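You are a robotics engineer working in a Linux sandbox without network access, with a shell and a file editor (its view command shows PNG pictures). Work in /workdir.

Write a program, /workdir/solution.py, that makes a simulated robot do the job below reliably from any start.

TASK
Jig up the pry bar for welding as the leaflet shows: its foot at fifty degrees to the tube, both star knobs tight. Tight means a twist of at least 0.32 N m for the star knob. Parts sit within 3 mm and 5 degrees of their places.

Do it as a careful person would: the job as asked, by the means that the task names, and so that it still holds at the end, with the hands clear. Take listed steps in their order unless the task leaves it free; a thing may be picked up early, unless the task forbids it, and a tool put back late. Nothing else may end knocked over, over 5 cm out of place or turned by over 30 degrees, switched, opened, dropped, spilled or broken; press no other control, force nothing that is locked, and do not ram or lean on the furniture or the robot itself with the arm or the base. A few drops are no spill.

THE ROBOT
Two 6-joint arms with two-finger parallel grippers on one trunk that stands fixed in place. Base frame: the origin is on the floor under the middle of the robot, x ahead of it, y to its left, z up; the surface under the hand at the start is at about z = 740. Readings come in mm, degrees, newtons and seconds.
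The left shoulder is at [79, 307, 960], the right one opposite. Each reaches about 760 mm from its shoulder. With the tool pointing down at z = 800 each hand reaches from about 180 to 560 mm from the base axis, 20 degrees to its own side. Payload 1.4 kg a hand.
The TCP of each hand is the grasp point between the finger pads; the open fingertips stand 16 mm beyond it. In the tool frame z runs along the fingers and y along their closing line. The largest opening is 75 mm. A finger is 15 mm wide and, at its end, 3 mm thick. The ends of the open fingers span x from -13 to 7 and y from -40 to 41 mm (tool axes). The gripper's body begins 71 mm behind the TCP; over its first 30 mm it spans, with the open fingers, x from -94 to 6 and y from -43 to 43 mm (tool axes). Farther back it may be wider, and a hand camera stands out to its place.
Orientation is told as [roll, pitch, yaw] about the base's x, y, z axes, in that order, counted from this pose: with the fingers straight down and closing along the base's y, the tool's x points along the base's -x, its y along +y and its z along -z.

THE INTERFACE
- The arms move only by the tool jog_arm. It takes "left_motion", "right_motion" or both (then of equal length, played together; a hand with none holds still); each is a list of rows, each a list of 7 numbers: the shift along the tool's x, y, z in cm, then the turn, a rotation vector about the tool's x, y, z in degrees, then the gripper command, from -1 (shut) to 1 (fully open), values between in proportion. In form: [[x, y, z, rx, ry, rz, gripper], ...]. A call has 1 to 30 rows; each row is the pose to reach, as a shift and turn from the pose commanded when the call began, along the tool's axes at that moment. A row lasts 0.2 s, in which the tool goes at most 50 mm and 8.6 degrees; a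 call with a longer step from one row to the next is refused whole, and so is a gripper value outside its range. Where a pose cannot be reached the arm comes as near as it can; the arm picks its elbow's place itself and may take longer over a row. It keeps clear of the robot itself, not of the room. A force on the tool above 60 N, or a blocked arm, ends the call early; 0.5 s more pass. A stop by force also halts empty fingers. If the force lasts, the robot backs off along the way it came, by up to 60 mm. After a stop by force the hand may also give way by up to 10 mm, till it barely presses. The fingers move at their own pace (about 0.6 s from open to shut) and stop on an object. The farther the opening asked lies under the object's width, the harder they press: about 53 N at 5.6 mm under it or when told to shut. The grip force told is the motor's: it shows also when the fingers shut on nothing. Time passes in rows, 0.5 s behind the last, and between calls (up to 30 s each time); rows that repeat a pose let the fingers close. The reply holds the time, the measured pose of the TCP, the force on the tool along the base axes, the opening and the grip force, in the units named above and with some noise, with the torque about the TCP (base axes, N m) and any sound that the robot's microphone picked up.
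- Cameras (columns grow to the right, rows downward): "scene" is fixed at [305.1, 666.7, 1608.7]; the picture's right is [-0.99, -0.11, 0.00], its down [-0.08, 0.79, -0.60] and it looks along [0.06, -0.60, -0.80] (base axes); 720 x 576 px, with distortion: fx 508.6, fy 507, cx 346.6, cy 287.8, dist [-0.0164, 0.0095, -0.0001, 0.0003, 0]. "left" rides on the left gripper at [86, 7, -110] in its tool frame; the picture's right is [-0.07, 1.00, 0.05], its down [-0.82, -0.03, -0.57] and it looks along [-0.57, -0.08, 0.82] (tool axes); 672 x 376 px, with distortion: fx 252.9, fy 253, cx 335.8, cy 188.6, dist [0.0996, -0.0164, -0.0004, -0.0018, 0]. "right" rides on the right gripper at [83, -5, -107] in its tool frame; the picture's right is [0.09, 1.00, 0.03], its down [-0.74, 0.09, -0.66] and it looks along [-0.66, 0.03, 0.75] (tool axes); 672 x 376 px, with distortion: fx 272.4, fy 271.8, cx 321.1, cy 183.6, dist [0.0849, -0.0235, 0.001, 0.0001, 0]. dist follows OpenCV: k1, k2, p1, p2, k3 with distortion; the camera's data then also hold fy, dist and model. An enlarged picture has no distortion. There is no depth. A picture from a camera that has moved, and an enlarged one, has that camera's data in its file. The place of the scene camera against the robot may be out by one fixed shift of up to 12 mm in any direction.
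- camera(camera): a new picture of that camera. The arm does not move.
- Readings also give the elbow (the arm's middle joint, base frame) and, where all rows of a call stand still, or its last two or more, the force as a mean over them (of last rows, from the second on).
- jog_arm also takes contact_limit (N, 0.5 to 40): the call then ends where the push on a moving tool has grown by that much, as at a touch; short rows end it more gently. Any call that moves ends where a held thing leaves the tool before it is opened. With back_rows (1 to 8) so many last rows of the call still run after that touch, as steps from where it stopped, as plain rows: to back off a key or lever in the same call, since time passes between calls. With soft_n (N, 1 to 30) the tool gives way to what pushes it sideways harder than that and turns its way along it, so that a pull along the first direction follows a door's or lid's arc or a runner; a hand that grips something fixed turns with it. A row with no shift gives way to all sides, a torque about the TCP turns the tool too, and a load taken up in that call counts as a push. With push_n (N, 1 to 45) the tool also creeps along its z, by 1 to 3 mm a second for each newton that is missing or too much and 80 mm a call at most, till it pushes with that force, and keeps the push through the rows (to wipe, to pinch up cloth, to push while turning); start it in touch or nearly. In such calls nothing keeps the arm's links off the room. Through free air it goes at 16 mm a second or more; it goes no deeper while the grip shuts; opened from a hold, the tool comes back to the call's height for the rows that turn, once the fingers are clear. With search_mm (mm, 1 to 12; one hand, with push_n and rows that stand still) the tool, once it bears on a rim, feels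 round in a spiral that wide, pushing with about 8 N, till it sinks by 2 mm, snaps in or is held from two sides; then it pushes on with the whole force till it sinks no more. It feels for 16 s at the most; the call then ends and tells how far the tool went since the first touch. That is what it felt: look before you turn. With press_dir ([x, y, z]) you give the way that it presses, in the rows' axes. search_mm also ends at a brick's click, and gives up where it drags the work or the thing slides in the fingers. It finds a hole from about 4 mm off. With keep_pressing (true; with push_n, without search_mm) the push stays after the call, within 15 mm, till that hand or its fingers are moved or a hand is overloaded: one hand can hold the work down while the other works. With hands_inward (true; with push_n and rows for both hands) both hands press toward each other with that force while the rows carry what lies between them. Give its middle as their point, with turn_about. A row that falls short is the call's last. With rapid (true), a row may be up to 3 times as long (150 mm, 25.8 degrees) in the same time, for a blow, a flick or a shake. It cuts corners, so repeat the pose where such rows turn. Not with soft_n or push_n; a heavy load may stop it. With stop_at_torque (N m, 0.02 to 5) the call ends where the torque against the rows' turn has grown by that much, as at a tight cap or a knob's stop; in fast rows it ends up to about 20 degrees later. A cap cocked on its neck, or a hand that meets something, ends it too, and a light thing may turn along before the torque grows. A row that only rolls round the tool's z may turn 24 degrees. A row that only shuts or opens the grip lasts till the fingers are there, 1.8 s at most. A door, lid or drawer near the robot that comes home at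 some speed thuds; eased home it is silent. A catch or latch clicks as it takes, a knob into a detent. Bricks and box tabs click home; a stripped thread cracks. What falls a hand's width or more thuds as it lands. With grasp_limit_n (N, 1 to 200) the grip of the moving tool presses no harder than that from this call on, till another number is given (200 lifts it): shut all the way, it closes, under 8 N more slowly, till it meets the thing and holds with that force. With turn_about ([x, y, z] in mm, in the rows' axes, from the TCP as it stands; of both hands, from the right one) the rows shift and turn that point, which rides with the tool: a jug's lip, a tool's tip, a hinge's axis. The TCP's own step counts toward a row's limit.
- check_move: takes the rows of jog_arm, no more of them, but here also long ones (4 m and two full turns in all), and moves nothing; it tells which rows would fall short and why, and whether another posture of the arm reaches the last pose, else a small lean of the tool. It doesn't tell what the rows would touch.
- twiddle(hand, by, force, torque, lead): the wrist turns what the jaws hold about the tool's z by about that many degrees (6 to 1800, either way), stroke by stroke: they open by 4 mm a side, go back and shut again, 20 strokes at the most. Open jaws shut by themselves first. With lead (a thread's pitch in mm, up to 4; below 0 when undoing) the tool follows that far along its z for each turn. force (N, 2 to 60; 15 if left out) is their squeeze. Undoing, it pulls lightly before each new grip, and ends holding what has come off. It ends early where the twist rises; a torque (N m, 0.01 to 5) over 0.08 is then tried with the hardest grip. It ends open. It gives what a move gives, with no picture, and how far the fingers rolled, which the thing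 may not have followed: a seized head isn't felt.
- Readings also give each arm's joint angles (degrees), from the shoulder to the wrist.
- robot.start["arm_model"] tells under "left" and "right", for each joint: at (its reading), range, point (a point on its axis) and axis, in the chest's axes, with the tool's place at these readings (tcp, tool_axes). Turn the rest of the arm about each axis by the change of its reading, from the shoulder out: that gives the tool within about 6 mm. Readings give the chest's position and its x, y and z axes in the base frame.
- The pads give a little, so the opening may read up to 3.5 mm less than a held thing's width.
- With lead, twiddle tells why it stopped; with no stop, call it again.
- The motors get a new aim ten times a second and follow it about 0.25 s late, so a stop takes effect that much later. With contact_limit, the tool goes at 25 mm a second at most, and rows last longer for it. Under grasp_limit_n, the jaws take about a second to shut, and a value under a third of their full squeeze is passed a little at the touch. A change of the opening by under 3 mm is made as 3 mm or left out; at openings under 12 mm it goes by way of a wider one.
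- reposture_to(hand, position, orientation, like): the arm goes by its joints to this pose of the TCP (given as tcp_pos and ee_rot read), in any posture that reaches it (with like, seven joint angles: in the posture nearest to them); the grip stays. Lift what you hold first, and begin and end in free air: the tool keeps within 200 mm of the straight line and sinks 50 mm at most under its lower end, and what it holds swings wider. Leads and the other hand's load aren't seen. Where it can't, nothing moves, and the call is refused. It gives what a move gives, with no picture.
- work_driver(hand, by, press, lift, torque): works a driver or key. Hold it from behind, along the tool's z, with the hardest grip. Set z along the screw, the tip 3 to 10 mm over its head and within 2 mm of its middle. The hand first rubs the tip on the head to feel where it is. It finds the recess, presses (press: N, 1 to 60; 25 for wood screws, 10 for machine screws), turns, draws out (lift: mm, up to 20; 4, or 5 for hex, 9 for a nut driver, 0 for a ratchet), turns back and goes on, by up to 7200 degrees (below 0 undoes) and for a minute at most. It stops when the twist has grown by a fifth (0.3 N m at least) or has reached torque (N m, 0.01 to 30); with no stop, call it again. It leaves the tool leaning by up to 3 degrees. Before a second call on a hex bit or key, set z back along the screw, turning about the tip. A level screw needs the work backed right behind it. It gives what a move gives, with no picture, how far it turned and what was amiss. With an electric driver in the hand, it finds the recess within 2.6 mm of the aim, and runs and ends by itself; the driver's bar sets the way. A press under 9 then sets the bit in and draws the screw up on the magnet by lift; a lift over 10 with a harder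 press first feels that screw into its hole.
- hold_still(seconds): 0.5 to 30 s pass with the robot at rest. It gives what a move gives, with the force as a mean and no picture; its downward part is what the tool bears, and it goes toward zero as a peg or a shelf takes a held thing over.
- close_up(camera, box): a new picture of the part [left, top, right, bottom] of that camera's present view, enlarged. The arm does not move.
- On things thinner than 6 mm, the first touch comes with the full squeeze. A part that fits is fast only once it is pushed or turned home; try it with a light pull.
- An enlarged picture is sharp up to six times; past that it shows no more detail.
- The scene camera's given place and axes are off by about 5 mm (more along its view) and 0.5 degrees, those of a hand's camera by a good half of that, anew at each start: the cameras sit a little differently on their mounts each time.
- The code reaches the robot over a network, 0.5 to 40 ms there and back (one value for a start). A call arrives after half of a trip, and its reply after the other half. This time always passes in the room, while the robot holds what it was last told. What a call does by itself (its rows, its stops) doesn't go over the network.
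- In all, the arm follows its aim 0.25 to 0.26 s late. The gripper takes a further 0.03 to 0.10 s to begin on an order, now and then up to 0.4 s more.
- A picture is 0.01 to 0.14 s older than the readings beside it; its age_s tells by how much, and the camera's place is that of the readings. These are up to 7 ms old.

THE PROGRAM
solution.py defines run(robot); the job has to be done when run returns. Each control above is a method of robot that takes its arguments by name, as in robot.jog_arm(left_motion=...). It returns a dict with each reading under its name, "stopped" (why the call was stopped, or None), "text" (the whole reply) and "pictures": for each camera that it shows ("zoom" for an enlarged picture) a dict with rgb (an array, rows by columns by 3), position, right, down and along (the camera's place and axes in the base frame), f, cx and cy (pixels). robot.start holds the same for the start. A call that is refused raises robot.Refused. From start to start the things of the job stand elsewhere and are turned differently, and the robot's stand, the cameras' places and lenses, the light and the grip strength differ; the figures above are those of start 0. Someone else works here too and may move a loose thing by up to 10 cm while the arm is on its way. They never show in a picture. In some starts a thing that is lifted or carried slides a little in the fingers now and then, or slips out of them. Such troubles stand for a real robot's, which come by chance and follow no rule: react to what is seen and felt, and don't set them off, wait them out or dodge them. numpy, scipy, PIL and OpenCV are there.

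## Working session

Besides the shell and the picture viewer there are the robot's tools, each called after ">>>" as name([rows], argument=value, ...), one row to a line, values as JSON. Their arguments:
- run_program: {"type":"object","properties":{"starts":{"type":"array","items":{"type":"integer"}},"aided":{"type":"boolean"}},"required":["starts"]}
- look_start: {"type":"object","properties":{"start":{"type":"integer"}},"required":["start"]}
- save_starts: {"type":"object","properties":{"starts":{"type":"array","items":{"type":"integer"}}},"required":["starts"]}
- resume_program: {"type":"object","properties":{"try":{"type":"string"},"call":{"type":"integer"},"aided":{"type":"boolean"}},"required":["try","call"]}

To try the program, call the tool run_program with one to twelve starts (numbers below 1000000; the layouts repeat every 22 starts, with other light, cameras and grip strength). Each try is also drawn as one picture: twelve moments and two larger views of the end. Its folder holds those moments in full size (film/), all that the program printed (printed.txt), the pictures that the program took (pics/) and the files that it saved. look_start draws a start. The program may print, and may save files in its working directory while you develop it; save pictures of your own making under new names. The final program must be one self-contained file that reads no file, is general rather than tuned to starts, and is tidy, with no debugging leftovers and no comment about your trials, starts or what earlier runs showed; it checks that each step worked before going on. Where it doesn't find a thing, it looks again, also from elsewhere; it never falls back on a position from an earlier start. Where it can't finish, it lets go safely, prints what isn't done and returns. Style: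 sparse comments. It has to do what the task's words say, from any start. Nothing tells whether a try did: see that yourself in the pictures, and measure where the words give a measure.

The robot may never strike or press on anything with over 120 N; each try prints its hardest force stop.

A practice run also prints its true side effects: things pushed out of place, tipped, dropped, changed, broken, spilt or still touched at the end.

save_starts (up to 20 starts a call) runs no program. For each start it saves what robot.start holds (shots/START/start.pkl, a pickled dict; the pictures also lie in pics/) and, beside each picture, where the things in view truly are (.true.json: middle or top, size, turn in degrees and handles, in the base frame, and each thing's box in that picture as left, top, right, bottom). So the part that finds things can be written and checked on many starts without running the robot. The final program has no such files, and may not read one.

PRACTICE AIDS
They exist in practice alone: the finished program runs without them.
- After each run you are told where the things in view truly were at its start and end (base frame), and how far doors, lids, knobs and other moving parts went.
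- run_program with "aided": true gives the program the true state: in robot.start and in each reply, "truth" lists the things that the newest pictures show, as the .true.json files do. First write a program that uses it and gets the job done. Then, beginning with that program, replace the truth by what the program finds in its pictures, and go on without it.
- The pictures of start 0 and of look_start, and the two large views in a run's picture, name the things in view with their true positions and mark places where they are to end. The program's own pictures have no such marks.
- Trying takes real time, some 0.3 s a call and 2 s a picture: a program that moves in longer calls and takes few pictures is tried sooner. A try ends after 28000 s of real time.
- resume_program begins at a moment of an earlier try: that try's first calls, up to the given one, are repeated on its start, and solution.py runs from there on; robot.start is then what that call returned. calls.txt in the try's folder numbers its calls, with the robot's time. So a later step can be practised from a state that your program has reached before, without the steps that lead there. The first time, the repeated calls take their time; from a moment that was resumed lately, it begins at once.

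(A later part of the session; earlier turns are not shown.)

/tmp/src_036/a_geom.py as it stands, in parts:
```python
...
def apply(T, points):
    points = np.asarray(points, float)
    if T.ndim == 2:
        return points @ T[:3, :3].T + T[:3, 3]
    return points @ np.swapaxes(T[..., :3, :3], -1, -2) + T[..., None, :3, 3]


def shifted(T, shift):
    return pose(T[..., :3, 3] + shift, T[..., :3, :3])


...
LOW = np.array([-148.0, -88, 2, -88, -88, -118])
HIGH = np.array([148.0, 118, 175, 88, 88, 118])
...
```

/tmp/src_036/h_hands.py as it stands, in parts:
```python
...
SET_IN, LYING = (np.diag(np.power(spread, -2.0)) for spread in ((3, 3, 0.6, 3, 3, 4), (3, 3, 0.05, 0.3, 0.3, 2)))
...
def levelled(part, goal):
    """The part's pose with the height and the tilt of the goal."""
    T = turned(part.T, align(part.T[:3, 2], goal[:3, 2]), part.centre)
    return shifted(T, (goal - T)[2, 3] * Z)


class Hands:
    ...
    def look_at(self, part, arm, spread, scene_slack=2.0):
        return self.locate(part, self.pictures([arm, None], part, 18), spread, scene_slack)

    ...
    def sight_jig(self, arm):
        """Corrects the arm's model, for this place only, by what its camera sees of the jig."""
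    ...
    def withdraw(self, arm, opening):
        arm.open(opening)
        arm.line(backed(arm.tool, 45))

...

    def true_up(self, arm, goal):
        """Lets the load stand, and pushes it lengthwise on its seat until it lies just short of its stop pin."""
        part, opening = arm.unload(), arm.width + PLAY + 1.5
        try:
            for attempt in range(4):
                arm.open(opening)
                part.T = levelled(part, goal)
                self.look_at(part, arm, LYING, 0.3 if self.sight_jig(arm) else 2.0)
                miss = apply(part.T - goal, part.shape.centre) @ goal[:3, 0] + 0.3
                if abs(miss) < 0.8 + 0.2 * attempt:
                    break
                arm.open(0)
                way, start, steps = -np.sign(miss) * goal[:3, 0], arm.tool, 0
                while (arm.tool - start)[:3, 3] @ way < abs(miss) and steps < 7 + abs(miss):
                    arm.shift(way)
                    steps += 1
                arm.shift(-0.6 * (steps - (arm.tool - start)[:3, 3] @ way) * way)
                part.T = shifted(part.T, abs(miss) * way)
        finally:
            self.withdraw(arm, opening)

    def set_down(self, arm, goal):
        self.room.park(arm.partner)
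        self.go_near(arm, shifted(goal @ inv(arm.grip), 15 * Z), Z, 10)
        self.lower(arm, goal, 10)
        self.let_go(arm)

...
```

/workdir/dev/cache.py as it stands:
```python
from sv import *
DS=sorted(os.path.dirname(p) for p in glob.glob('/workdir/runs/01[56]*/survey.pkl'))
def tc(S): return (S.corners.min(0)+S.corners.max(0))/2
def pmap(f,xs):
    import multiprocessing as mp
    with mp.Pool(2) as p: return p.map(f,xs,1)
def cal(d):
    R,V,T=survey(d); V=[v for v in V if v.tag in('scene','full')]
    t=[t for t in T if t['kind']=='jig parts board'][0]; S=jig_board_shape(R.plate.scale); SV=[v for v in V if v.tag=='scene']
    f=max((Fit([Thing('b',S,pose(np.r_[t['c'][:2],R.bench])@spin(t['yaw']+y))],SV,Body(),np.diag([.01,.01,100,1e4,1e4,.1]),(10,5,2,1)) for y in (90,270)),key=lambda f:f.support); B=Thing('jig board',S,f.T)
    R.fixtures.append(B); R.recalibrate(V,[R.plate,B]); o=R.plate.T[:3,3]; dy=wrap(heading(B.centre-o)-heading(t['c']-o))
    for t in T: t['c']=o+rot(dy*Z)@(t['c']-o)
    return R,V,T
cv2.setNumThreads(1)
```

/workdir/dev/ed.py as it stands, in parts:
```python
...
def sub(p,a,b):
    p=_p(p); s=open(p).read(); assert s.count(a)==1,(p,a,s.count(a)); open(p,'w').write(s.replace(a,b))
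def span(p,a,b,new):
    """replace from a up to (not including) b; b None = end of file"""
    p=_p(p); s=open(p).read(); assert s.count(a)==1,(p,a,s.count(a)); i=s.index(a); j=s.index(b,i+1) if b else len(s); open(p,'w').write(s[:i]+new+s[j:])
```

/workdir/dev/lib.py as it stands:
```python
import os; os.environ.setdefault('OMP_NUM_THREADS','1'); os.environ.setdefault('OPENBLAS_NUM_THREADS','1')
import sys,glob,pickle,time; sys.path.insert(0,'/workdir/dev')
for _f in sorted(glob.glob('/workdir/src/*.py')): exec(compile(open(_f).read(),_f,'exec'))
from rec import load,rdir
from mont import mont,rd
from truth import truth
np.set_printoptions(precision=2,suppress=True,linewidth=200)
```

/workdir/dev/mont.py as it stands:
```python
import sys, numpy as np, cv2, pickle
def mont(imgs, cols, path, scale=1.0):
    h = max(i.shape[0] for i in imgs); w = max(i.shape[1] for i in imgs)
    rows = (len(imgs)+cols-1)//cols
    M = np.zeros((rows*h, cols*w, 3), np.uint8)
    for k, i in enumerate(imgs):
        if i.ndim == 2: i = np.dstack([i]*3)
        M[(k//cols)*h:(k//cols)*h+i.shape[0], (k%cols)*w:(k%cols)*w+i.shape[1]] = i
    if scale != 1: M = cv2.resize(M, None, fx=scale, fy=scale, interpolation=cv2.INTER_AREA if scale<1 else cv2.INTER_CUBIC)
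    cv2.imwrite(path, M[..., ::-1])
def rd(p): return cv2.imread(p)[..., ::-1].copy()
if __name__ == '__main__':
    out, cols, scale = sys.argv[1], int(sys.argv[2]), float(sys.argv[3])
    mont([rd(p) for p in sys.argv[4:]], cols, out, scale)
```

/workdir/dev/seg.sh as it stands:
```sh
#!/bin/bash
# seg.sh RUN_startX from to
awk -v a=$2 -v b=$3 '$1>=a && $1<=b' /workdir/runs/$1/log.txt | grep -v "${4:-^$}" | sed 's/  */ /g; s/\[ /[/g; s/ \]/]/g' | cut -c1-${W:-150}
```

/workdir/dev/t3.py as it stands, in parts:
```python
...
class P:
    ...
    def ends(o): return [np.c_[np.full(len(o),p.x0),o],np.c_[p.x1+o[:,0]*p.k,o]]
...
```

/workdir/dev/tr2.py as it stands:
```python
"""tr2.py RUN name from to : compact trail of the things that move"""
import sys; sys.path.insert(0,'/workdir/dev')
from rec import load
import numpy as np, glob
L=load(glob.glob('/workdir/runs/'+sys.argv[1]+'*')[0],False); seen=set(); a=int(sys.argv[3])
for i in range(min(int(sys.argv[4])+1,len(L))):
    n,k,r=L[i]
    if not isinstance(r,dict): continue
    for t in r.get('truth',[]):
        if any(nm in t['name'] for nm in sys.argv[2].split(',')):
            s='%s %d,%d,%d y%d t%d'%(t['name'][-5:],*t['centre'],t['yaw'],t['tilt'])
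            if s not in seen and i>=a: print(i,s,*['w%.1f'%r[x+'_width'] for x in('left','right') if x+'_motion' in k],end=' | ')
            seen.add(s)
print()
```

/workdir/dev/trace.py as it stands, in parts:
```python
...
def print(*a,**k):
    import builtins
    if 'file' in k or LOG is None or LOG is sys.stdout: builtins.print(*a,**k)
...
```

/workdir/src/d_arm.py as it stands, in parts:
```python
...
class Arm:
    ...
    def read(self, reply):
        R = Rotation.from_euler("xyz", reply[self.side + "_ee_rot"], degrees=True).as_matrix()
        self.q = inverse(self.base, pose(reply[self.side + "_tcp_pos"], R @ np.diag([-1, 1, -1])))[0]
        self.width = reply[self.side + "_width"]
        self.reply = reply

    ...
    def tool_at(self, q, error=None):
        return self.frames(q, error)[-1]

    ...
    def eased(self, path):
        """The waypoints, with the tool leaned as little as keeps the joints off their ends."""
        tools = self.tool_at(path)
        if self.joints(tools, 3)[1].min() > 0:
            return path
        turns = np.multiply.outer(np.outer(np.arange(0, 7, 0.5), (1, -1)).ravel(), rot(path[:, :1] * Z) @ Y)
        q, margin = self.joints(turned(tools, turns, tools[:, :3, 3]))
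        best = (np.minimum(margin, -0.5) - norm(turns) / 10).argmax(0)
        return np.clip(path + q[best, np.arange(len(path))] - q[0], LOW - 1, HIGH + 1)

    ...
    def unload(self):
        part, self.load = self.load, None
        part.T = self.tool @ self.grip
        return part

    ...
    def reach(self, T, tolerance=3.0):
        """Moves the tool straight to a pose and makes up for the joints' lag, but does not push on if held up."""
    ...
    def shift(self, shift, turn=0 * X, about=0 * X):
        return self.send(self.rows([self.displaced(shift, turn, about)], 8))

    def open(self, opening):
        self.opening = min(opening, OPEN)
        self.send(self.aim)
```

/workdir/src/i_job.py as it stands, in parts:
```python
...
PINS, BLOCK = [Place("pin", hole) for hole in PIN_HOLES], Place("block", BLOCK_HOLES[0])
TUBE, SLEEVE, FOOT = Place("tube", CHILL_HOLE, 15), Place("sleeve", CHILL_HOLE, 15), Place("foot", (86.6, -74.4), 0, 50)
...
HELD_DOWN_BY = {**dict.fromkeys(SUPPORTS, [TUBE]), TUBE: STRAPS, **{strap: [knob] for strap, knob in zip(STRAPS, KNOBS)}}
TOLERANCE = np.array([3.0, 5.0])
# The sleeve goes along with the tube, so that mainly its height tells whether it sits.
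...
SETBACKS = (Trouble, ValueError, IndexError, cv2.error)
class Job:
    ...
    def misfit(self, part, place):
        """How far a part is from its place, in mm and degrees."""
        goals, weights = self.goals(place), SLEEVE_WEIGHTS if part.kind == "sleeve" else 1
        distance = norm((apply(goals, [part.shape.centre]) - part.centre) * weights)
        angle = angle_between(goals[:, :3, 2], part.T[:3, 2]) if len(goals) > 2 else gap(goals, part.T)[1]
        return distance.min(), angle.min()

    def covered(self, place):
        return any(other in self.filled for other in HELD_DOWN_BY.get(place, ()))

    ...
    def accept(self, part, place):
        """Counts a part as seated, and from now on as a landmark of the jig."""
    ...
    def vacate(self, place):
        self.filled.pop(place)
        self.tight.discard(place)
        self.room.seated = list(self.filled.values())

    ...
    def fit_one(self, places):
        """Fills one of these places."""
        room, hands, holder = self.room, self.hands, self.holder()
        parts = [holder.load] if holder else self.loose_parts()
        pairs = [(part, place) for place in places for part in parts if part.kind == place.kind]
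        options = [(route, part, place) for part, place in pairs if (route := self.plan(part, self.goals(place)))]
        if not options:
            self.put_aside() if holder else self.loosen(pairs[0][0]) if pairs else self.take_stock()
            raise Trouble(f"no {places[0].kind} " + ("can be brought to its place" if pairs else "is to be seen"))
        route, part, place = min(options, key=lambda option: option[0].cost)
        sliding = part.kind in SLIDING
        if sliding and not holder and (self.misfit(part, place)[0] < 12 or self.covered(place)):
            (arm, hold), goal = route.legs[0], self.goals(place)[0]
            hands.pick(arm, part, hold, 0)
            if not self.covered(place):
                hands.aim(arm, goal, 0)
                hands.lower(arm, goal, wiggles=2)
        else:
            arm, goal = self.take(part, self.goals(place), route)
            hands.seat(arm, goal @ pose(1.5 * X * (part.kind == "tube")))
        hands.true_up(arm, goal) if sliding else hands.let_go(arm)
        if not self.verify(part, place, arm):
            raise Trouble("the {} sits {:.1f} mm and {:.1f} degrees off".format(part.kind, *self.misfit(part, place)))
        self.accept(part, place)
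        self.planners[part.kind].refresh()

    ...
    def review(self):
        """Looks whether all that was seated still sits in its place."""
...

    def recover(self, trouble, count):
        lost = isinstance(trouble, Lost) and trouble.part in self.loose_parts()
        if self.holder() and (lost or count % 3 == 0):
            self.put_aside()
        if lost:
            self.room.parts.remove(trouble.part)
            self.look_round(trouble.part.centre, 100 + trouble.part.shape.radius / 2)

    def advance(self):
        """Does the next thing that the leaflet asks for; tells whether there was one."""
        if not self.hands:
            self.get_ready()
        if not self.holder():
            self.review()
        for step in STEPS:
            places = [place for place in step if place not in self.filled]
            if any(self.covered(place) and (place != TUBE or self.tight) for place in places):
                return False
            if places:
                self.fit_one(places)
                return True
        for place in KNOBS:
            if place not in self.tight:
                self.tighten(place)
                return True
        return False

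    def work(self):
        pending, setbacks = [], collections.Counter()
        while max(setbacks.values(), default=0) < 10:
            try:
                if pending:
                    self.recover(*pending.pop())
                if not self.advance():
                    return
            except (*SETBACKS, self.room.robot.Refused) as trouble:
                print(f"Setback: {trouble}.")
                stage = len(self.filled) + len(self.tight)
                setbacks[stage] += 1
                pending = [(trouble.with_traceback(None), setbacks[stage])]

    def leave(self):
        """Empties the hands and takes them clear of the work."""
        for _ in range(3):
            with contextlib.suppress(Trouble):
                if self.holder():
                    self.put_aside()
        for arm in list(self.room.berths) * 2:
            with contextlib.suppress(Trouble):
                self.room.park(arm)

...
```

```bash
cd /workdir && cat dev/lag.py; python3 dev/lag.py 038_start64 left 658-710 | cut -c1-150 | head -60; cat dev/off.py; ls runs/038_start64/cp | tr '\n' ' '
```

```text
"""lag.py RUN_startX side from to: lag of an arm behind its commanded pose"""
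exec(open('/workdir/dev/lib.py').read())
L=load('/workdir/runs/'+sys.argv[1],False); s=sys.argv[2]; rng=[tuple(map(int,a.split('-'))) for a in sys.argv[3:]]
base=np.array([60,300 if s=='left' else -300,round(L[0][2]['chest position'][2])])
def P(r):
    R=Rotation.from_euler('xyz',r[s+'_ee_rot'],degrees=True).as_matrix(); return pose(r[s+'_tcp_pos'],R@np.diag([-1,1,-1]))
cmd=P(L[0][2])
for i,(n,k,r) in enumerate(L):
    if n=='jog_arm' and isinstance(r,dict):
        own=s+'_motion' in k
        if own: m=np.array(k[s+'_motion'][-1]); cmd=cmd@pose(m[:3]*10,rot(m[3:6]))
        if any(a<=i<=b for a,b in rng): print(' '.join(str((i,'own' if own else 'oth',P(r)[:3,3].round(),'lag',(P(r)[:3,3]-cmd[:3,3]).round(1),'q',inverse(base,cmd)[0].round(),(inverse(base,P(r))[0]-inverse(base,cmd)[0]).round(1),r[s+'_force'],r[s+'_width'])).replace('array','').replace(',','').replace("'",'').replace('(','').replace(')','').split()))
        if own and r['stopped']: cmd=P(r)
658 own [384. 281. 808.] lag [-5.6 -3.8 -1.3] q [-12. 19. 126. 33. -4. 114.] [-0.3 -0.1 0.2 0.9 1.1 -0.6] [-1.3 -1.0 1.8] 17.1
659 own [388. 284. 809.] lag [-1.4 -0.7 -0.2] q [-12. 19. 126. 33. -4. 114.] [ 0.1 -0.1 0.1 0.2 0.5 0. ] [4.3 -1.5 -1.6] 27.2
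663 own [387. 284. 809.] lag [-2.3 -0.3 -0.6] q [-12. 19. 126. 33. -4. 114.] [-0.1 -0.1 0.2 0.3 0.2 -0.2] [2.6 -1.5 1.5] 18.4
664 own [387. 284. 809.] lag [-2.8 -1. -0.5] q [-11. 19. 125. 33. -4. 114.] [-0.2 -0.2 0.4 0.1 0.2 -0.4] [0.1 -0.6 0.3] 18.4
665 own [387. 285. 809.] lag [-3.4 -1.4 -0.6] q [-11. 19. 125. 33. -4. 114.] [-0.3 -0.2 0.3 0.3 0.3 -0.4] [-3.4 -0.8 0.5] 18.4
666 own [387. 285. 809.] lag [-4. -2.2 -0.6] q [-11. 19. 125. 33. -4. 114.] [-0.4 -0.3 0.5 0.2 0.2 -0.6] [-3.6 -1.9 0.4] 18.4
667 own [387. 286. 809.] lag [-4.4 -2.2 -0.5] q [-11. 19. 125. 33. -4. 115.] [-0.3 -0.2 0.2 0.7 0.4 -0.5] [-3.6 -2.4 1.8] 18.4
668 own [387. 286. 809.] lag [-5. -2.6 -0.7] q [-11. 19. 125. 33. -4. 115.] [-0.3 -0.3 0.4 0.6 0.6 -0.5] [-1.7 -4.4 5.1] 18.4
669 own [387. 286. 808.] lag [-5.7 -3. -1. ] q [-11. 19. 125. 33. -4. 115.] [-0.3 -0.3 0.5 0.6 0.8 -0.4] [-4.6 -4.6 5.2] 18.4
670 own [388. 286. 809.] lag [-6.2 -3.7 -0.8] q [-10. 19. 125. 33. -4. 115.] [-0.4 -0.3 0.3 1. 1. -0.5] [-6.1 -2.4 2.2] 18.4
671 own [388. 286. 809.] lag [-6.6 -4.3 -0.8] q [-10. 20. 125. 33. -4. 115.] [-0.4 -0.3 0.2 1.2 1.1 -0.4] [-5.3 -3.7 2.0] 18.4
672 own [388. 287. 809.] lag [-7.2 -4.7 -0.6] q [-10. 20. 124. 33. -4. 115.] [-0.3 -0.4 0.2 1.4 1.4 -0.4] [-4.9 -3.6 3.7] 18.4
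673 own [388. 287. 809.] lag [-7.8 -5.4 -0.6] q [-10. 20. 124. 33. -4. 116.] [-0.5 -0.5 0.3 1.4 1.4 -0.5] [-4.7 -3.5 3.6] 18.4
674 own [388. 287. 809.] lag [-8.3 -5.8 -0.8] q [-10. 20. 124. 33. -4. 116.] [-0.5 -0.3 0.1 1.8 1.5 -0.5] [-6.8 -4.5 4.1] 18.4
675 own [388. 286. 809.] lag [-5.7 -3.4 -0.8] q [-11. 19. 125. 33. -4. 115.] [-0.3 -0. -0.2 1.5 0.9 -0.1] [1.7 -1.6 5.3] 18.4
676 own [392. 286. 809.] lag [-1.5 -3.5 -0.4] q [-11. 19. 125. 33. -4. 115.] [-0.4 0.1 -0.3 0.7 0.6 -0.2] [0.1 0.2 1.5] 26.4
680 own [389. 288. 809.] lag [-4.6 -1.7 -0.8] q [-11. 19. 125. 33. -4. 115.] [-0.2 -0. 0. 1.1 0.5 0. ] [1.0 -1.9 2.8] 18.8
681 own [389. 288. 808.] lag [-5.1 -2.2 -0.9] q [-10. 19. 125. 33. -4. 115.] [-0.3 -0.1 0.1 1. 0.5 -0.1] [-2.4 -3.5 3.5] 18.8
682 own [389. 288. 809.] lag [-5.5 -2.8 -0.7] q [-10. 20. 125. 33. -4. 115.] [-0.2 -0.1 0. 1.3 0.8 0. ] [-3.1 -3.7 2.1] 18.8
683 own [389. 288. 809.] lag [-6. -3.3 -0.7] q [-10. 20. 124. 33. -4. 116.] [-0.2 -0.2 0. 1.5 1.1 0.1] [-2.3 -4.2 3.0] 18.8
684 own [389. 288. 809.] lag [-6.7 -4. -0.8] q [-10. 20. 124. 33. -4. 116.] [-0.2 -0.2 -0. 1.6 1.3 0.1] [-4.7 -3.0 3.8] 18.8
685 own [389. 289. 809.] lag [-7.2 -4.7 -0.7] q [-10. 20. 124. 33. -4. 116.] [-0.3 -0.2 -0.1 1.9 1.5 -0. ] [-5.5 -3.9 4.1] 18.8
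686 own [389. 289. 809.] lag [-7.7 -5. -0.7] q [-10. 20. 124. 33. -4. 116.] [-0.3 -0.2 -0.2 2.1 1.6 -0. ] [-6.5 -3.2 4.5] 18.8
687 own [389. 289. 808.] lag [-8.3 -5.7 -0.8] q [ -9. 20. 124. 33. -4. 116.] [-0.3 -0.1 -0.3 2.4 1.8 -0.1] [-6.0 -4.2 5.0] 18.8
688 own [389. 289. 808.] lag [-9. -6.4 -0.9] q [ -9. 20. 124. 33. -4. 116.] [-0.5 -0.1 -0.3 2.5 1.8 -0.2] [-7.3 -3.8 6.5] 18.8
689 own [389. 290. 808.] lag [-9.6 -6.8 -1. ] q [ -9. 20. 124. 33. -4. 116.] [-0.5 -0.1 -0.3 2.6 1.8 -0.3] [-3.8 -6.5 8.2] 18.8
690 own [389. 290. 808.] lag [-10.2 -7.6 -1.1] q [ -9. 20. 124. 33. -4. 117.] [-0.6 -0.2 -0.2 2.6 2.1 -0.3] [-6.0 -5.4 8.3] 18.8
691 own [390. 290. 808.] lag [-10.7 -8.2 -1.2] q [ -9. 20. 123. 33. -4. 117.] [-0.6 -0.2 -0.3 2.9 2.2 -0.5] [-7.6 -5.1 8.9] 18.8
692 own [389. 288. 808.] lag [-7.8 -5.4 -0.9] q [-10. 20. 124. 33. -4. 116.] [-0.4 -0. -0.4 2.3 1.5 -0.2] [1.3 -1.8 6.1] 18.8
693 own [394. 290. 809.] lag [-2.8 -3.8 -0.3] q [-10. 20. 124. 33. -4. 116.] [-0.2 0. -0.3 1. 1.1 -0.1] [0.0 -0.9 2.8] 27.4
697 own [389. 289. 808.] lag [-8. -4.6 -1.4] q [-10. 20. 124. 33. -4. 116.] [-0.4 0.1 -0.3 2.3 1.4 0.1] [-3.2 -2.2 4.9] 18.8
698 own [389. 290. 808.] lag [-8.5 -4.9 -1.4] q [ -9. 20. 124. 33. -4. 116.] [-0.4 0.1 -0.3 2.4 1.4 -0. ] [-6.2 -4.5 5.7] 18.8
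699 own [389. 290. 808.] lag [-9.1 -5.7 -1.4] q [ -9. 20. 124. 33. -4. 116.] [-0.5 -0. -0.2 2.4 1.4 -0.2] [-6.6 -5.1 4.9] 18.8
700 own [389. 290. 808.] lag [-9.6 -6.3 -1.2] q [ -9. 20. 124. 33. -4. 116.] [-0.6 -0. -0.3 2.7 1.6 -0.4] [-7.1 -4.9 6.8] 18.8
701 own [389. 290. 808.] lag [-10.1 -7. -1.3] q [ -9. 20. 124. 33. -4. 117.] [-0.6 0.1 -0.5 3. 1.8 -0.4] [-6.6 -6.0 6.5] 18.8
702 own [389. 290. 808.] lag [-10.7 -7.4 -1.3] q [ -9. 20. 123. 33. -4. 117.] [-0.5 -0.1 -0.4 3. 2.1 -0.3] [-7.5 -6.4 7.9] 18.8
703 own [389. 291. 808.] lag [-11.5 -7.7 -1.2] q [ -9. 20. 123. 33. -4. 117.] [-0.4 -0.2 -0.3 3.2 2.5 -0.2] [-6.6 -7.2 9.7] 18.8
704 own [388. 291. 808.] lag [-13.2 -8.3 -1.5] q [ -8. 19. 126. 30. -4. 117.] [-0.6 -0. -0.7 4.2 2.4 -0.3] [-1.6 -8.2 14.3] 18.8
705 own [387. 292. 808.] lag [-15.4 -8. -1. ] q [ -8. 16. 131. 23. -4. 117.] [-0.5 -0.5 -0.8 5.3 2.4 0.4] [-3.9 -7.9 18.9] 19.0
706 own [385. 294. 808.] lag [-17.9 -6.6 -1.6] q [ -8. 14. 135. 16. -4. 117.] [-0.7 -0.8 -0.7 6.3 1.8 0.6] [-8.9 -8.0 29.5] 19.0
707 own [383. 296. 807.] lag [-20.8 -5.3 -2.8] q [ -8. 12. 140. 8. -4. 117.] [-0.6 -1.1 -1.1 8.1 1.6 0.2] [-14.4 -9.5 39.5] 19.0
708 own [385. 297. 811.] lag [-19.4 -5.7 0.8] q [ -8. 11. 145. -0. -4. 117.] [-1.2 -2.3 -1.1 8.8 0.7 -1. ] [-10.8 -4.6 25.3] 19.2
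709 own [385. 295. 812.] lag [3.3 2.6 0.8] q [-10. 9. 144. 8. -3. 115.] [ 0.2 0.3 -0.2 -0.7 -0.8 0.2] [-1.6 -1.8 15.6] 19.2
710 own [388. 295. 815.] lag [6.6 2.5 4. ] q [-10. 9. 144. 8. -3. 115.] [ 0.2 0. -0.3 -1. -0.9 0.3] [0.4 -0.2 0.5] 27.2
import sys; sys.path.insert(0,"/workdir/dev")
"""Offline access to a checkpoint: job=cp('023',391)."""
from cache import *
for _f in sorted(glob.glob('/workdir/src/*.py')): exec(compile(open(_f).read(),_f,'exec'))
exec(open('/workdir/dev/trace.py').read())
def cp(run,n,start=''):
    global ROBOT,LOG
    ROBOT=Stub(); LOG=sys.stdout
    return restore(glob.glob('/workdir/runs/%s_start%s*/cp/%04d.pkl'%(run,start,n))[0])
0092.pkl 0108.pkl 0139.pkl 0153.pkl 0176.pkl 0190.pkl 0246.pkl 0260.pkl 0280.pkl 0295.pkl 0317.pkl 0331.pkl 0353.pkl 0367.pkl 0385.pkl 0403.pkl 0431.pkl 0447.pkl 0470.pkl 0484.pkl 0505.pkl 0525.pkl 0562.pkl 0576.pkl 0604.pkl 0619.pkl 0718.pkl 0767.pkl 0768.pkl 0811.pkl 0820.pkl 0821.pkl 0864.pkl 
```

```bash
cd /workdir && sed -n 1,190p src/g_plan.py
```

```text
# ---------------------------------------------------------------- planning

ROUND = spin(np.arange(0, 360, 15.0))
# The poses of a part that cannot be told from the plain one.
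SYMMETRY = {"pin": ROUND, "chill": ROUND, "saddle": ROUND[::12], "knob": ROUND[::4],
            "sleeve": np.vstack([ROUND, turned(ROUND, 180 * X, 17 * Z)])}
# How far each part goes down between first meeting the jig and sitting in its place.
DEPTH = {"chill": 12, "saddle": 12, "pin": 13, "block": 12, "tube": 17, "sleeve": 20, "foot": 35, "strap": 23, "knob": 6}
WEIGHT = {"tube": 4.0, "foot": 6.5, "block": 4.0, "strap": 2.0, "saddle": 1.5}
# The ways in which the jaws can close on a part, each with the spots to close on.
PINCHES = {
    "pin": [(Y, box([0], [0], (-7, 6, 16, 26))), (Z, [(0, 0, 9)])],
    "chill": [(Y, box([0], [0], (-6.5, 7.5, 11))), (Z, [(11, 0, 7)])],
    "saddle": [(X, [(0, 0, 8), (0, 19, 8), (0, 24, 20), (0, 0, -6.5)]), (Y, box((0, 7), [0], (7, 14, 21))),
               (Y, box((-6, 0, 6), [24], (21, 24.3)))],
    "block": [(rot(-3 * Z) @ Y, box((0, 13, 26, 40), [0], (7, 19))), (Z, box((0, 17, 34, 52), (-10, 10), [13]))],
    "tube": [(Y, box((-125, -94, -62, -36, -12), [0], [10])), (Z, box((-94, -62, -30), (-12, 12), [10]))],
    "sleeve": [(Y, box([0], [0], (17, 28))), (Z, [(0, 0, 17)])],
    "foot": [(Y, box((16, 31), [-12], (5, 22, 39))), (rot(6.75 * Z) @ Y, box((52, 69), [-10], (5, 22, 39))),
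             (Z, box((36, 52, 68), [-10], [22]))],
    "strap": [(X, box([0], (-30, -10, 10, 34), [40])), (X, box([0], [36], (8, 24))), (Y, [(0, 36, 14)]),
              (Z, box([0], (-35, -14, 14), [40])), *[(rot(a * Y) @ X, box([0], (-8, 8), [40])) for a in (-24, 24)]],
    "knob": [(Y, [(0, 0, 15)]), (X, [(0, 0, 15)]), (Z, [(13, 0, 15)])],
}
PAD = np.array([(x, 0, TIP - z) for z in np.r_[1:27:2, 29:66:4] for x in np.arange(5, -6.5 - 0.9 * z, -2 - 3 * (z > 27))])
PLAY, EDGE_GRIP_COST = 8.0, 7.0
# Where no grip can be reached, the jaws may close askew by these turns.
SKEWS = np.vstack([at_height(circle(angle, 8))[:, [0, 2, 1]] for angle in (12, 22, 32)])
# The foot goes in tip first and drawn back, where its taper leaves room; it then pushes the tube home and slides on.
TIP_FIRST = pose([(-18, -2.5, 36), (-8, 0.2, 36), (2.5, -0.8, 36)], rot(8 * Y))

Hold = collections.namedtuple("Hold", "cost grip width pose")
Route = collections.namedtuple("Route", "cost legs pose", defaults=[None])


def symmetry(kind, scale):
    poses = SYMMETRY.get(kind, ROUND[:1])
    return pose(poses[:, :3, 3] * scale, poses[:, :3, :3])


def pinches(kind, shape, scale, hand_points):
    """The sound grips on a part: what speaks against each, the tool's pose in the part's frame, and the width."""
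    rows, weight = [], shape.filling[0].mean(0)
    turns = (rot(np.outer(np.arange(0, 360, 15), Y))[:, None] @ rot([0 * Z, 180 * Z])).reshape(-1, 3, 3)
    depths = pose(np.outer(np.array([2.5, 6, 11]) - TIP, Z))
    for way, spots in PINCHES[kind]:
        for spot in np.multiply(spots, scale):
            on_axis = len(SYMMETRY.get(kind, ())) > 1 and norm(spot[:2]) == 0
            R = rot(align(Y, way) * (way[1] < 1)) @ turns[::1 + on_axis]
            grips = (pose(spot, R)[:, None] @ depths).reshape(-1, 4, 4)
            solids = shape.body.solids[:2] if kind == "saddle" and spot @ way > 20 else shape.body.solids
            first, last = Body(solids).span(apply(grips, PAD), way)
            low, high = first.min(1, keepdims=True), last.max(1, keepdims=True)
            touch = (first < low + 1.2) & (last > high - 1.2) & (PAD[:, 2] > -12)
            if kind in ("pin", "chill", "sleeve") and way[2] == 0:
                touch &= np.abs(apply(grips, PAD)[..., 0]) < 1.5
            count = touch.sum(1, keepdims=True) + 1e-6
            middle = touch @ PAD / count
            spread = (norm(PAD - middle[:, None]) * touch).sum(1) / count[:, 0] + 1e-6
            lever = norm(np.cross(apply(grips, middle[:, None])[:, 0] - weight, way))
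            grips = shifted(grips, (low + high) / 2 * way)
            cost = (5 + WEIGHT.get(kind, 0.8) * lever / 12) / spread + {0: 0, 1: 1.5}.get(way[2], EDGE_GRIP_COST)
            sound = (spread > 1.5) & (high - low < OPEN - PLAY)[:, 0]
            sound &= (shape.body.distance(apply(grips, hand_points)) > 0.07 * norm(hand_points)).all(1)
            sound &= shape.body.distance(apply(grips, finger_points((high - low + PLAY)[:, None])), 3).min(1) > 2.4
            rows += zip(cost[sound], grips[sound], (high - low)[sound, 0])
    return [np.array(column) for column in zip(*rows)]


def jaw_span(shape, grips):
    """How far a part reaches to either side between the fingers."""
    x, y, z = np.moveaxis(apply(np.float32(inv(grips)), shape.skin), -1, 0)
    between = (z < TIP + 1.5) & (x < 7.5) & (x > -8.5 - 0.9 * (TIP - z))
    return np.where(between, y, 99).min(-1), np.where(between, y, -99).max(-1)


def slack(arm, tools, widths, obstacles, floor=-np.inf):
    """How much more room than it wants the hand has at each of these poses."""
    shut, wider = (np.float32(np.vstack([finger_points(width), PALM_SKIN, arm.fitting_points])) for width in (0, 1))
    widths, wanted = np.float32(np.broadcast_to(widths, len(tools))), 0.035 * norm(shut - TIP * Z)
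    spare = np.full(len(tools), 8.0)
    for step in (9, 1):
        hopeful = np.flatnonzero(spare > -3)
        for i in np.array_split(hopeful, len(hopeful) // (300 * step) + 1):
            points = apply(np.float32(tools[i]), shut[::step] + np.multiply.outer(widths[i], (wider - shut)[::step]))
            spare[i] = (np.minimum(obstacles.distance(points, 14), points[..., 2] - floor) - wanted[::step]).min(1)
    return spare


def shortfall(value, enough, unit_size, least):
    return np.where(value < least, np.inf, (np.maximum(enough - value, 0) / unit_size) ** 2)


def backed(tool, distance):
    return tool @ pose(-distance * Z)


def cheapest(costs, groups):
    """The index of the lowest finite cost of each group, in the order of their costs."""
    order = np.argsort(costs)[:np.isfinite(costs).sum()]
    return order[np.sort(np.unique(groups[order], return_index=True)[1])]


def varied(holds, count):
    """The best holds that differ from each other."""
    holds = sorted((hold for hold in holds if hold.cost < np.inf), key=COST)
    grips = np.reshape([hold.grip for hold in holds], (-1, 4, 4))
    return [holds[i] for i in distinct((grips[:, :3] * (25, 0, 30, 1)).reshape(-1, 12), count, 9.5)]


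COST = operator.attrgetter("cost")


class Planner:
    """Chooses the grips by which a part gets from where it is to its place, from hand to hand if need be."""

    def __init__(self, room, kind):
        self.room, self.kind, self.shape = room, kind, room.shapes[kind]
        hand_points = np.vstack([PALM_SKIN] + [arm.housing for arm in room.arms])
        self.costs, self.grips, self.widths = pinches(kind, self.shape, room.plate.scale, hand_points)
        self.symmetry, self.plain_costs = symmetry(kind, room.plate.scale), self.costs

    def refresh(self):
        self.costs = self.plain_costs

    def tire_of(self, grip):
        """Makes a grip and its like dearer, so that a repeated attempt comes to use another."""
        distance, angle = gap(self.grips, grip)
        self.costs = self.costs + 1.0 * (distance + angle < 20)

    def rate(self, arm, tools, widths, obstacles, placing, leeway=0.0, via=()):
        """What speaks against each of these tool poses."""
        costs = np.full(len(tools), np.inf)
        i = np.flatnonzero((tools[:, 2, 2] < 0.1) & (inverse(arm.base, tools)[1] > -15))
        if not len(i):
            return costs
        tools, openings = tools[i], widths[i] + PLAY
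        passed = [shifted(tools, (DEPTH[self.kind] + 12) * Z), backed(tools, 35)] + [each[i] for each in via]
        q, margin = arm.joints(np.array([tools] + passed), 3)
        q, margin = q[:3], np.minimum(margin[0], margin.min(0) + 2)
        elevation = unit((tools @ arm.given_mount - tools)[:, :3, 3])[:, 2]
        cost = (angle_between(tools[:, :3, 2], -Z) / 50) ** 2 + shortfall(margin, 7, 5, 0.5 - leeway)
        cost += shortfall(elevation, 0.55, 0.3 if placing else 0.5, -0.2)
        k = np.flatnonzero(cost < np.inf)
        cost[k] += shortfall(slack(arm, tools[k], openings[k], obstacles, self.room.bench), 3.5, 2.5, -0.5 - leeway / 2)
        k = np.flatnonzero(cost < np.inf)
        for k in np.array_split(k, len(k) // 300 + 1)[:len(k)]:
            gaps = self.room.clearance(arm, q[:, k], obstacles + self.room.parked(arm.partner), hand=False)
            cost[k] += shortfall(gaps.reshape(3, -1).min(0), 30, 14, 3 - leeway)
            cost[k] += shortfall(slack(arm, backed(tools[k], 20), openings[k], obstacles), 2, 2.5, -1 - leeway / 2)
        costs[i] = cost
        return costs

    def holds(self, arm, poses, obstacles, placing, held=None, via=()):
        """The holds that an arm can have on the part at any of these poses: with any grip, or with the one it has."""
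        costs, grips, widths = (np.array([value]) for value in held[:3]) if held else (self.costs, self.grips, self.widths)
        s, g = np.indices((len(poses), len(grips))).reshape(2, -1)
        leeway = 3.0 * bool(held)
        cost = costs[g] + self.rate(arm, shifted(poses, leeway * Z)[s] @ grips[g], widths[g], obstacles, placing, leeway,
                                    [poses[s] @ T @ grips[g] for T in via])
        return [Hold(cost[k], grips[g[k]], widths[g[k]], poses[s[k]]) for k in cheapest(cost, g * 4 + s % 4)]

    def skew_holds(self, arm, part, obstacles):
        """Holds in which the jaws close askew on a lying part, with the poses into which they may turn it."""
        poses = (part.T @ self.symmetry)[::1 + (len(self.symmetry) > 6)]
        s, g, k = np.indices((len(poses), len(self.grips), len(SKEWS))).reshape(3, -1)
        tools = poses[s] @ self.grips[g] @ turned(np.eye(4), SKEWS, (TIP - 6) * Z)[k]
        i = np.flatnonzero((tools[:, 2, 2] < -0.3) & (inverse(arm.base, tools)[1] > -15) & (self.costs[g] < 5))
        i = i[arm.joints(tools[i], 2)[1] > 0] if len(i) else i
        i = self.room.rng.permutation(i)[:4000]
        low, high = jaw_span(part.shape, inv(part.T) @ tools[i])
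        tools, widths, g = tools[i] @ pose(np.outer(low + high, Y / 2)), high - low, g[i]
        cost = self.costs[g] + 2 + norm(SKEWS[k[i]]) / 6
        cost[(widths > OPEN - PLAY) | (widths < self.widths[g] - 1)] = np.inf
        i = np.flatnonzero(cost < np.inf)
        cost[i] += self.rate(arm, tools[i], widths[i], obstacles + part.body, False)
        return [Hold(cost[k], self.grips[g[k]], widths[k], tools[k] @ inv(self.grips[g[k]])) for k in cheapest(cost, g)]

    def partners(self, arm, hold, others):
        """What it costs to join a hold with each of the other hand's, and that hand's grip in doing so."""
        taker = arm.partner
        grips = self.symmetry[:, None] @ np.array([other.grip for other in others])
        widths = np.array([other.width for other in others]) + PLAY
        local = inv(hold.grip) @ grips
        s, g = np.nonzero(local[..., 2, 2] < 0.6)
        cost = np.full(grips.shape[:2], np.inf)
        cost[s, g] = 4 + shortfall(slack(taker, local[s, g], widths[g], jaws(hold.width + 3) + arm.fittings), 6, 2.5, 0.5)
        return cost.min(0), grips[cost.argmin(0), np.arange(len(others))]
```

```bash
cd /workdir && grep -n "^LOW\|^HIGH\|LOW, HIGH" src/a_geom.py; python3 - <<'E'
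exec(open('/workdir/dev/ed.py').read())
sub('d','''        """The waypoints, with the tool leaned as little as keeps the joints off their ends."""
        tools = self.tool_at(path)
''','''        """The waypoints, with the tool leaned as little as keeps the arm's pitch joints off their ends."""
        spare = np.array([4, -90, -90, -90, 4, 4])
        tools = self.tool_at(np.clip(path, LOW + spare, HIGH - spare))
''')
span('h','''    def true_up(self, arm, goal):''','''    def set_down(self''','''    def push(self, arm, way, distance):
        """Creeps on with a light force; tells whether the tool has got that far."""
        start = arm.tool
        for steps in range(1, int(distance) + 9):
            arm.shift(way)
            progress = (arm.tool - start)[:3, 3] @ way
            if progress > distance:
                break
        arm.shift(-0.6 * (steps - progress) * way)
        return progress > distance

    def true_up(self, arm, goal):
        """Lets the load stand, and pushes it lengthwise on its seat until it lies just short of its stop pin."""
        part, opening, held_up_from = arm.unload(), arm.width + PLAY + 1.5, None
        try:
            for attempt in range(4):
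                arm.open(opening)
                part.T = levelled(part, goal)
                self.look_at(part, arm, LYING, 0.3 if self.sight_jig(arm) else 2.0)
                miss = apply(part.T - goal, part.shape.centre) @ goal[:3, 0] + 0.3
                way, distance = -np.sign(miss) * goal[:3, 0], abs(miss)
                if distance < 0.8 + 0.2 * attempt:
                    break
                if held_up_from is not None:
                    arm.reach(shifted(held_up_from, -min(distance + 1, 5) * way), 1.2)
                arm.open(0)
                start = arm.tool
                held_up_from = None if self.push(arm, way, distance) else start
                part.T = shifted(part.T, (arm.tool - start)[:3, 3] @ way * way)
        finally:
            self.withdraw(arm, opening)

''')
sub('i','''TOLERANCE = np.array''','''PRESSED_BY = dict(zip(PINS, (TUBE, FOOT, FOOT)))
TOLERANCE = np.array''')
sub('i','''    def covered(self, place):''','''    def roughly_in(self, place):
        return [part for part in self.room.parts if part.kind == place.kind and self.misfit(part, place)[0] < 12]

    def covered(self, place):''')
sub('i','''(self.misfit(part, place)[0] < 12 or self.covered(place))''','''(part in self.roughly_in(place) or self.covered(place))''')
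sub('i','''        self.filled.pop(place)
        self.tight.discard''','''        self.filled.pop(place, None)
        self.tight.discard''')
sub('i','''    def recover(self, trouble, count):''','''    def relieve_pins(self):
        """Where a stop pin leans in its hole, has the part that presses on it set anew instead."""
        for place, pressing in PRESSED_BY.items():
            if place not in self.filled and self.roughly_in(place) and self.roughly_in(pressing):
                self.accept(self.roughly_in(place)[0], place)
                self.vacate(pressing)

    def recover(self, trouble, count):''')
sub('i','''            self.review()
        for step''','''            self.review()
            self.relieve_pins()
        for step''')
span('i','''    def work(self):''','''    def leave(self):''','''    def work(self):
        pending, attempts = [], collections.Counter()
        while max(attempts.values(), default=0) < 12:
            stage = len(self.filled) + len(self.tight)
            attempts[stage] += 1
            try:
                if pending:
                    self.recover(*pending.pop())
                if not self.advance():
                    return
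            except (*SETBACKS, self.room.robot.Refused) as trouble:
                print(f"Setback: {trouble}.")
                pending = [(trouble.with_traceback(None), attempts[stage])]

''')
E
cat dev/ed.py; grep -n "def set_down" -B3 -A3 src/h_hands.py; grep -n "def leave" -B3 -A2 src/i_job.py; dev/seg.sh 038_start84 285 345 | cut -c1-170 | head -50; ls runs/038_start84/o | awk -F_ '$1>=290 && $1<=360'
```

```text
113:LOW = np.array([-148.0, -88, 2, -88, -88, -118])
114:HIGH = np.array([148.0, 118, 175, 88, 88, 118])
161:    return q, np.minimum(np.minimum(q - LOW, HIGH - q).min(-1), spare / 2)
import os; os.chdir('/workdir')
import glob as _g
def _p(p): return p if '/' in p or '.' in p else _g.glob('src/%s_*.py'%p)[0]
def sub(p,a,b):
    p=_p(p); s=open(p).read(); assert s.count(a)==1,(p,a,s.count(a)); open(p,'w').write(s.replace(a,b))
def span(p,a,b,new):
    """replace from a up to (not including) b; b None = end of file"""
    p=_p(p); s=open(p).read(); assert s.count(a)==1,(p,a,s.count(a)); i=s.index(a); j=s.index(b,i+1) if b else len(s); open(p,'w').write(s[:i]+new+s[j:])
309-        finally:
310-            self.withdraw(arm, opening)
311-
312:    def set_down(self, arm, goal):
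313-        self.room.park(arm.partner)
314-        self.go_near(arm, shifted(goal @ inv(arm.grip), 15 * Z), Z, 10)
315-        self.lower(arm, goal, 10)
296-                print(f"Setback: {trouble}.")
297-                pending = [(trouble.with_traceback(None), attempts[stage])]
298-
299:    def leave(self):
300-        """Empties the hands and takes them clear of the work."""
301-        for _ in range(3):
 291 382 lowered 17.4/-2.2 14.2/-1.9 11.5/-1.2 10.7/1.5 10.5/4.6 10.9/4.9 4.8/-0.9 1.2/-1.1 -0.0/-0.3 [0.7 -0.4 -0.] [-1.4, -2.4, 1.6]
 294 385 jig r 0.63 605 [-1.5 1.6 0.6] [-0. -0.1 0.3]
 296 385 see pin r 0.75 [0.8 0.8] d [-0.7 0.3 -1.] [-2.1 -0.9 2.2] sc 1.3 S E[-0.4 -2.1 1.3] t0/0
 296 385 misfit pin 0.8 mm 0.2 deg [-0.1 -0.8 0.2] E[-0.4 -2.1 1.3] t0/0
 297 385 pick pin right cost 3.0 lean 5 [197. -430. 749.] [-6. 11. 10.] [0.5 -0.9 0.]
 301 393 TROUBLE the pin is not where it was
 321 426 LOOKED [197. -430. 749.] 115 missing []
 322 426 pick pin right cost 2.8 lean 17 [197. -430. 750.] [-8. 5. 10.] [0.9 -0.5 0.]
 326 431 see pin r 0.65 [0.7 0.7] d [0.8 -0.7 -0.6] [0.3 -0.5 0.7] sc 10.3 L E[1.7 -0.9 2.2] t91/90
 329 432 TROUBLE the pin is not where it was
0294_jig.jpg
0296_pin.jpg
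0301_lost.jpg
0326_pin.jpg
0329_lost.jpg
0354_pin.jpg
0358_lost.jpg
```

```bash
cd /workdir && dev/seg.sh 038_start84 345 470 | cut -c1-150 | head -30; python3 dev/tr2.py 038_start84 'pin' 0 460 | cut -c1-600; python3 dev/mont.py /tmp/m.png 1 0.8 runs/038_start84/o/0301_lost.jpg runs/038_start84/o/0326_pin.jpg runs/038_start84/o/0329_lost.jpg && echo ok
```

```text
 349 464 LOOKED [196. -430. 751.] 115 missing []
 350 464 pick pin right cost 2.9 lean 18 [196. -430. 750.] [0. 9. 10.] [0. -1. 0.]
 354 469 see pin r 0.66 [0.7 0.7] d [0.3 0.4 -0.7] [0.1 1. 0.2] sc 7.7 L E[1. -0.7 2.1] t91/90
 358 471 TROUBLE the pin is not where it was
 378 509 LOOKED [196. -430. 751.] 115 missing []
 379 509 pick pin right cost 2.7 lean 12 [197. -430. 751.] [-9. 0. 10.] [1. -0. 0.]
 383 513 TROUBLE the pin is not where it was
 403 546 LOOKED [197. -430. 751.] 115 missing []
 404 546 pick pin right cost 2.8 lean 8 [197. -430. 750.] [5. 8. 10.] [-0.5 -0.9 0.]
 408 550 TROUBLE the pin is not where it was
 428 585 LOOKED [197. -430. 750.] 115 missing []
 429 585 pick pin right cost 2.8 lean 14 [196. -430. 750.] [-8. -5. 10.] [0.9 0.5 -0.]
 433 589 see pin r 0.57 [0.5 0.7] d [0.6 -0.4 -0.3] [0.1 -0.5 0.3] sc 5.8 L E[1.8 -1.2 1.9] t91/90
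 436 591 TROUBLE the pin is not where it was
 456 630 LOOKED [196. -430. 751.] 115 missing []
 456 630 CRASH DEV LIMIT
 456 630 END cpu 103 mem 345 5 0
0 p pin 265,-172,773 y-9 t86 | 0 p pin 180,-431,755 y-19 t90 | 0 p pin 241,-210,773 y-10 t90 | 83  base 555,-458,777 y-136 t0 w75.1 | 155 p pin 241,-210,774 y-10 t90 w28.7 | 235 p pin 240,-209,773 y-10 t90 w19.7 | 236 p pin 240,-209,801 y-9 t90 w19.7 | 239 p pin 400,-6,811 y150 t1 w19.4 | 243 p pin 404,-3,805 y151 t0 w19.4 | 247 p pin 403,-4,801 y151 t0 w19.4 | 249 p pin 402,-4,797 y151 t1 w19.4 | 250 p pin 402,-4,794 y151 t1 w19.4 | 251 p pin 402,-4,792 y151 t1 w19.4 | 252 p pin 402,-4,788 y151 t1 w19.4 | 253 p pin 402,-4,785 y151 t1 w19.4 | 254 p pin 402,-3,782 y151 t1 w19.4 | 255 p pin 402,
ok
```

View /tmp/m.png

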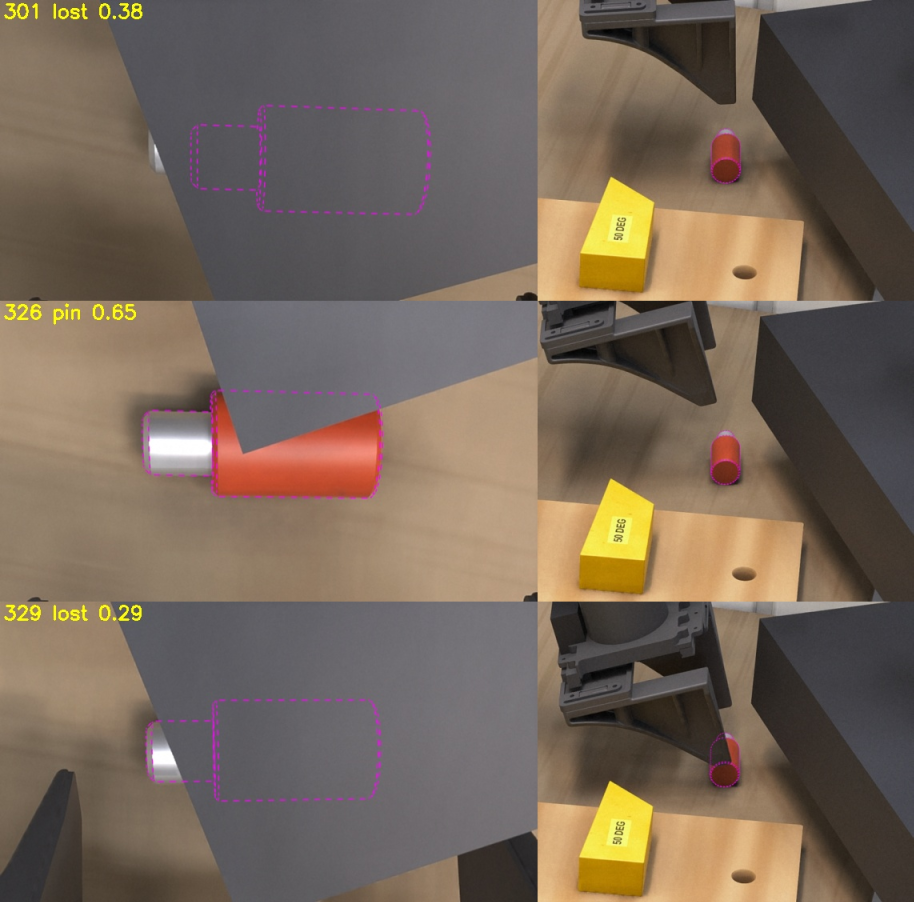

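```bash
cd /workdir && grep -n "TRUNK" src/*.py | cut -c1-200; sed -n 55,112p src/a_geom.py; ls runs/038_start84/cp | tr '\n' ' '
```

```text
src/b_shapes.py:321:TRUNK = Body.of(box((-70, 165), (-422, 422), (815, 862)), rod((0, 0, 0), (0, 0, 820), 90),
src/d_arm.py:20:TRUNK_LEAN = -0.9 * Y
src/d_arm.py:58:        return self.fix @ pose(self.base + error[6:9], rot(TRUNK_LEAN + error[9:12]))
src/e_room.py:50:        return self.standing() + arm.partner.body() + arm.partner.cargo() + TRUNK
src/e_room.py:67:        gaps += [2 * TRUNK.distance(apply(forward(arm.base, np.reshape(q, (-1, 6))), outline)).min(1) - 8]
src/e_room.py:131:        gaps = self.clearance(arm, q, self.standing() + TRUNK, self.bench + 130)
src/e_room.py:153:        robot_body = sum((a.body(fittings=a is not arm) for a in self.arms), TRUNK)
src/g_plan.py:207:        obstacles = room.standing() + TRUNK
src/h_hands.py:145:        self.grasp(arm, part, grip, hold.width, self.room.standing(part) + TRUNK, np.ptp(high - low))
src/h_hands.py:321:        obstacles = room.standing(knob) + TRUNK
src/i_job.py:132:        obstacles = room.standing(part) + TRUNK
src/i_job.py:177:        part, obstacles = arm.load, self.room.standing() + TRUNK


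def shifted(T, shift):
    return pose(T[..., :3, 3] + shift, T[..., :3, :3])


def turned(T, vector_deg, about):
    return pose(about) @ pose(R=rot(vector_deg)) @ pose(-np.asarray(about, float)) @ T


def spin(angle):
    return pose(R=rot(np.multiply.outer(angle, Z)))


def blend(A, B, t):
    t = np.asarray(t, float)[..., None]
    return pose(A[:3, 3] + t * (B[:3, 3] - A[:3, 3]), A[:3, :3] @ rot(t * rotvec(inv(A) @ B)))


def gap(A, B):
    """Distance and angle between two poses."""
    return norm(A[..., :3, 3] - B[..., :3, 3]), norm(rotvec(inv(A) @ B))


def angle_between(a, b):
    return np.degrees(np.arccos(np.clip((unit(a) * unit(b)).sum(-1), -1, 1)))


def align(a, b):
    """Shortest turn, as a rotation vector, that takes direction a to b."""
    axis = np.cross(a, b)
    if norm(axis) < 1e-9:
        axis = np.cross(a, X if abs(unit(a)[0]) < 0.9 else Y)
    return unit(axis) * angle_between(a, b)


def heading(v):
    return np.degrees(np.arctan2(v[..., 1], v[..., 0]))


def wrap(angle, period=360.0):
    return (angle + period / 2) % period - period / 2


def circle(radius, count=24, centre=(0, 0)):
    a = np.arange(count) * 2 * np.pi / count
    return np.c_[np.cos(a), np.sin(a)] * np.reshape(radius, (-1, 1)) + centre


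def at_height(xy, z=0.0):
    xy = np.asarray(xy, float)
    return np.concatenate([xy, np.full(xy.shape[:-1] + (1,), float(z))], -1)


# -------------------------------------------------------------- kinematics

SHOULDER, UPPER_ARM, FOREARM, FOREARM_BEND, WRIST = 20.0, 264.0, 252.24, 13.76, 74.0
TOOL = np.array([44.0, 0.0, 166.3])
0103.pkl 0117.pkl 0142.pkl 0158.pkl 0184.pkl 0198.pkl 0225.pkl 0238.pkl 0260.pkl 0274.pkl 0296.pkl 0321.pkl 0349.pkl 0378.pkl 0403.pkl 0428.pkl 0456.pkl 
```

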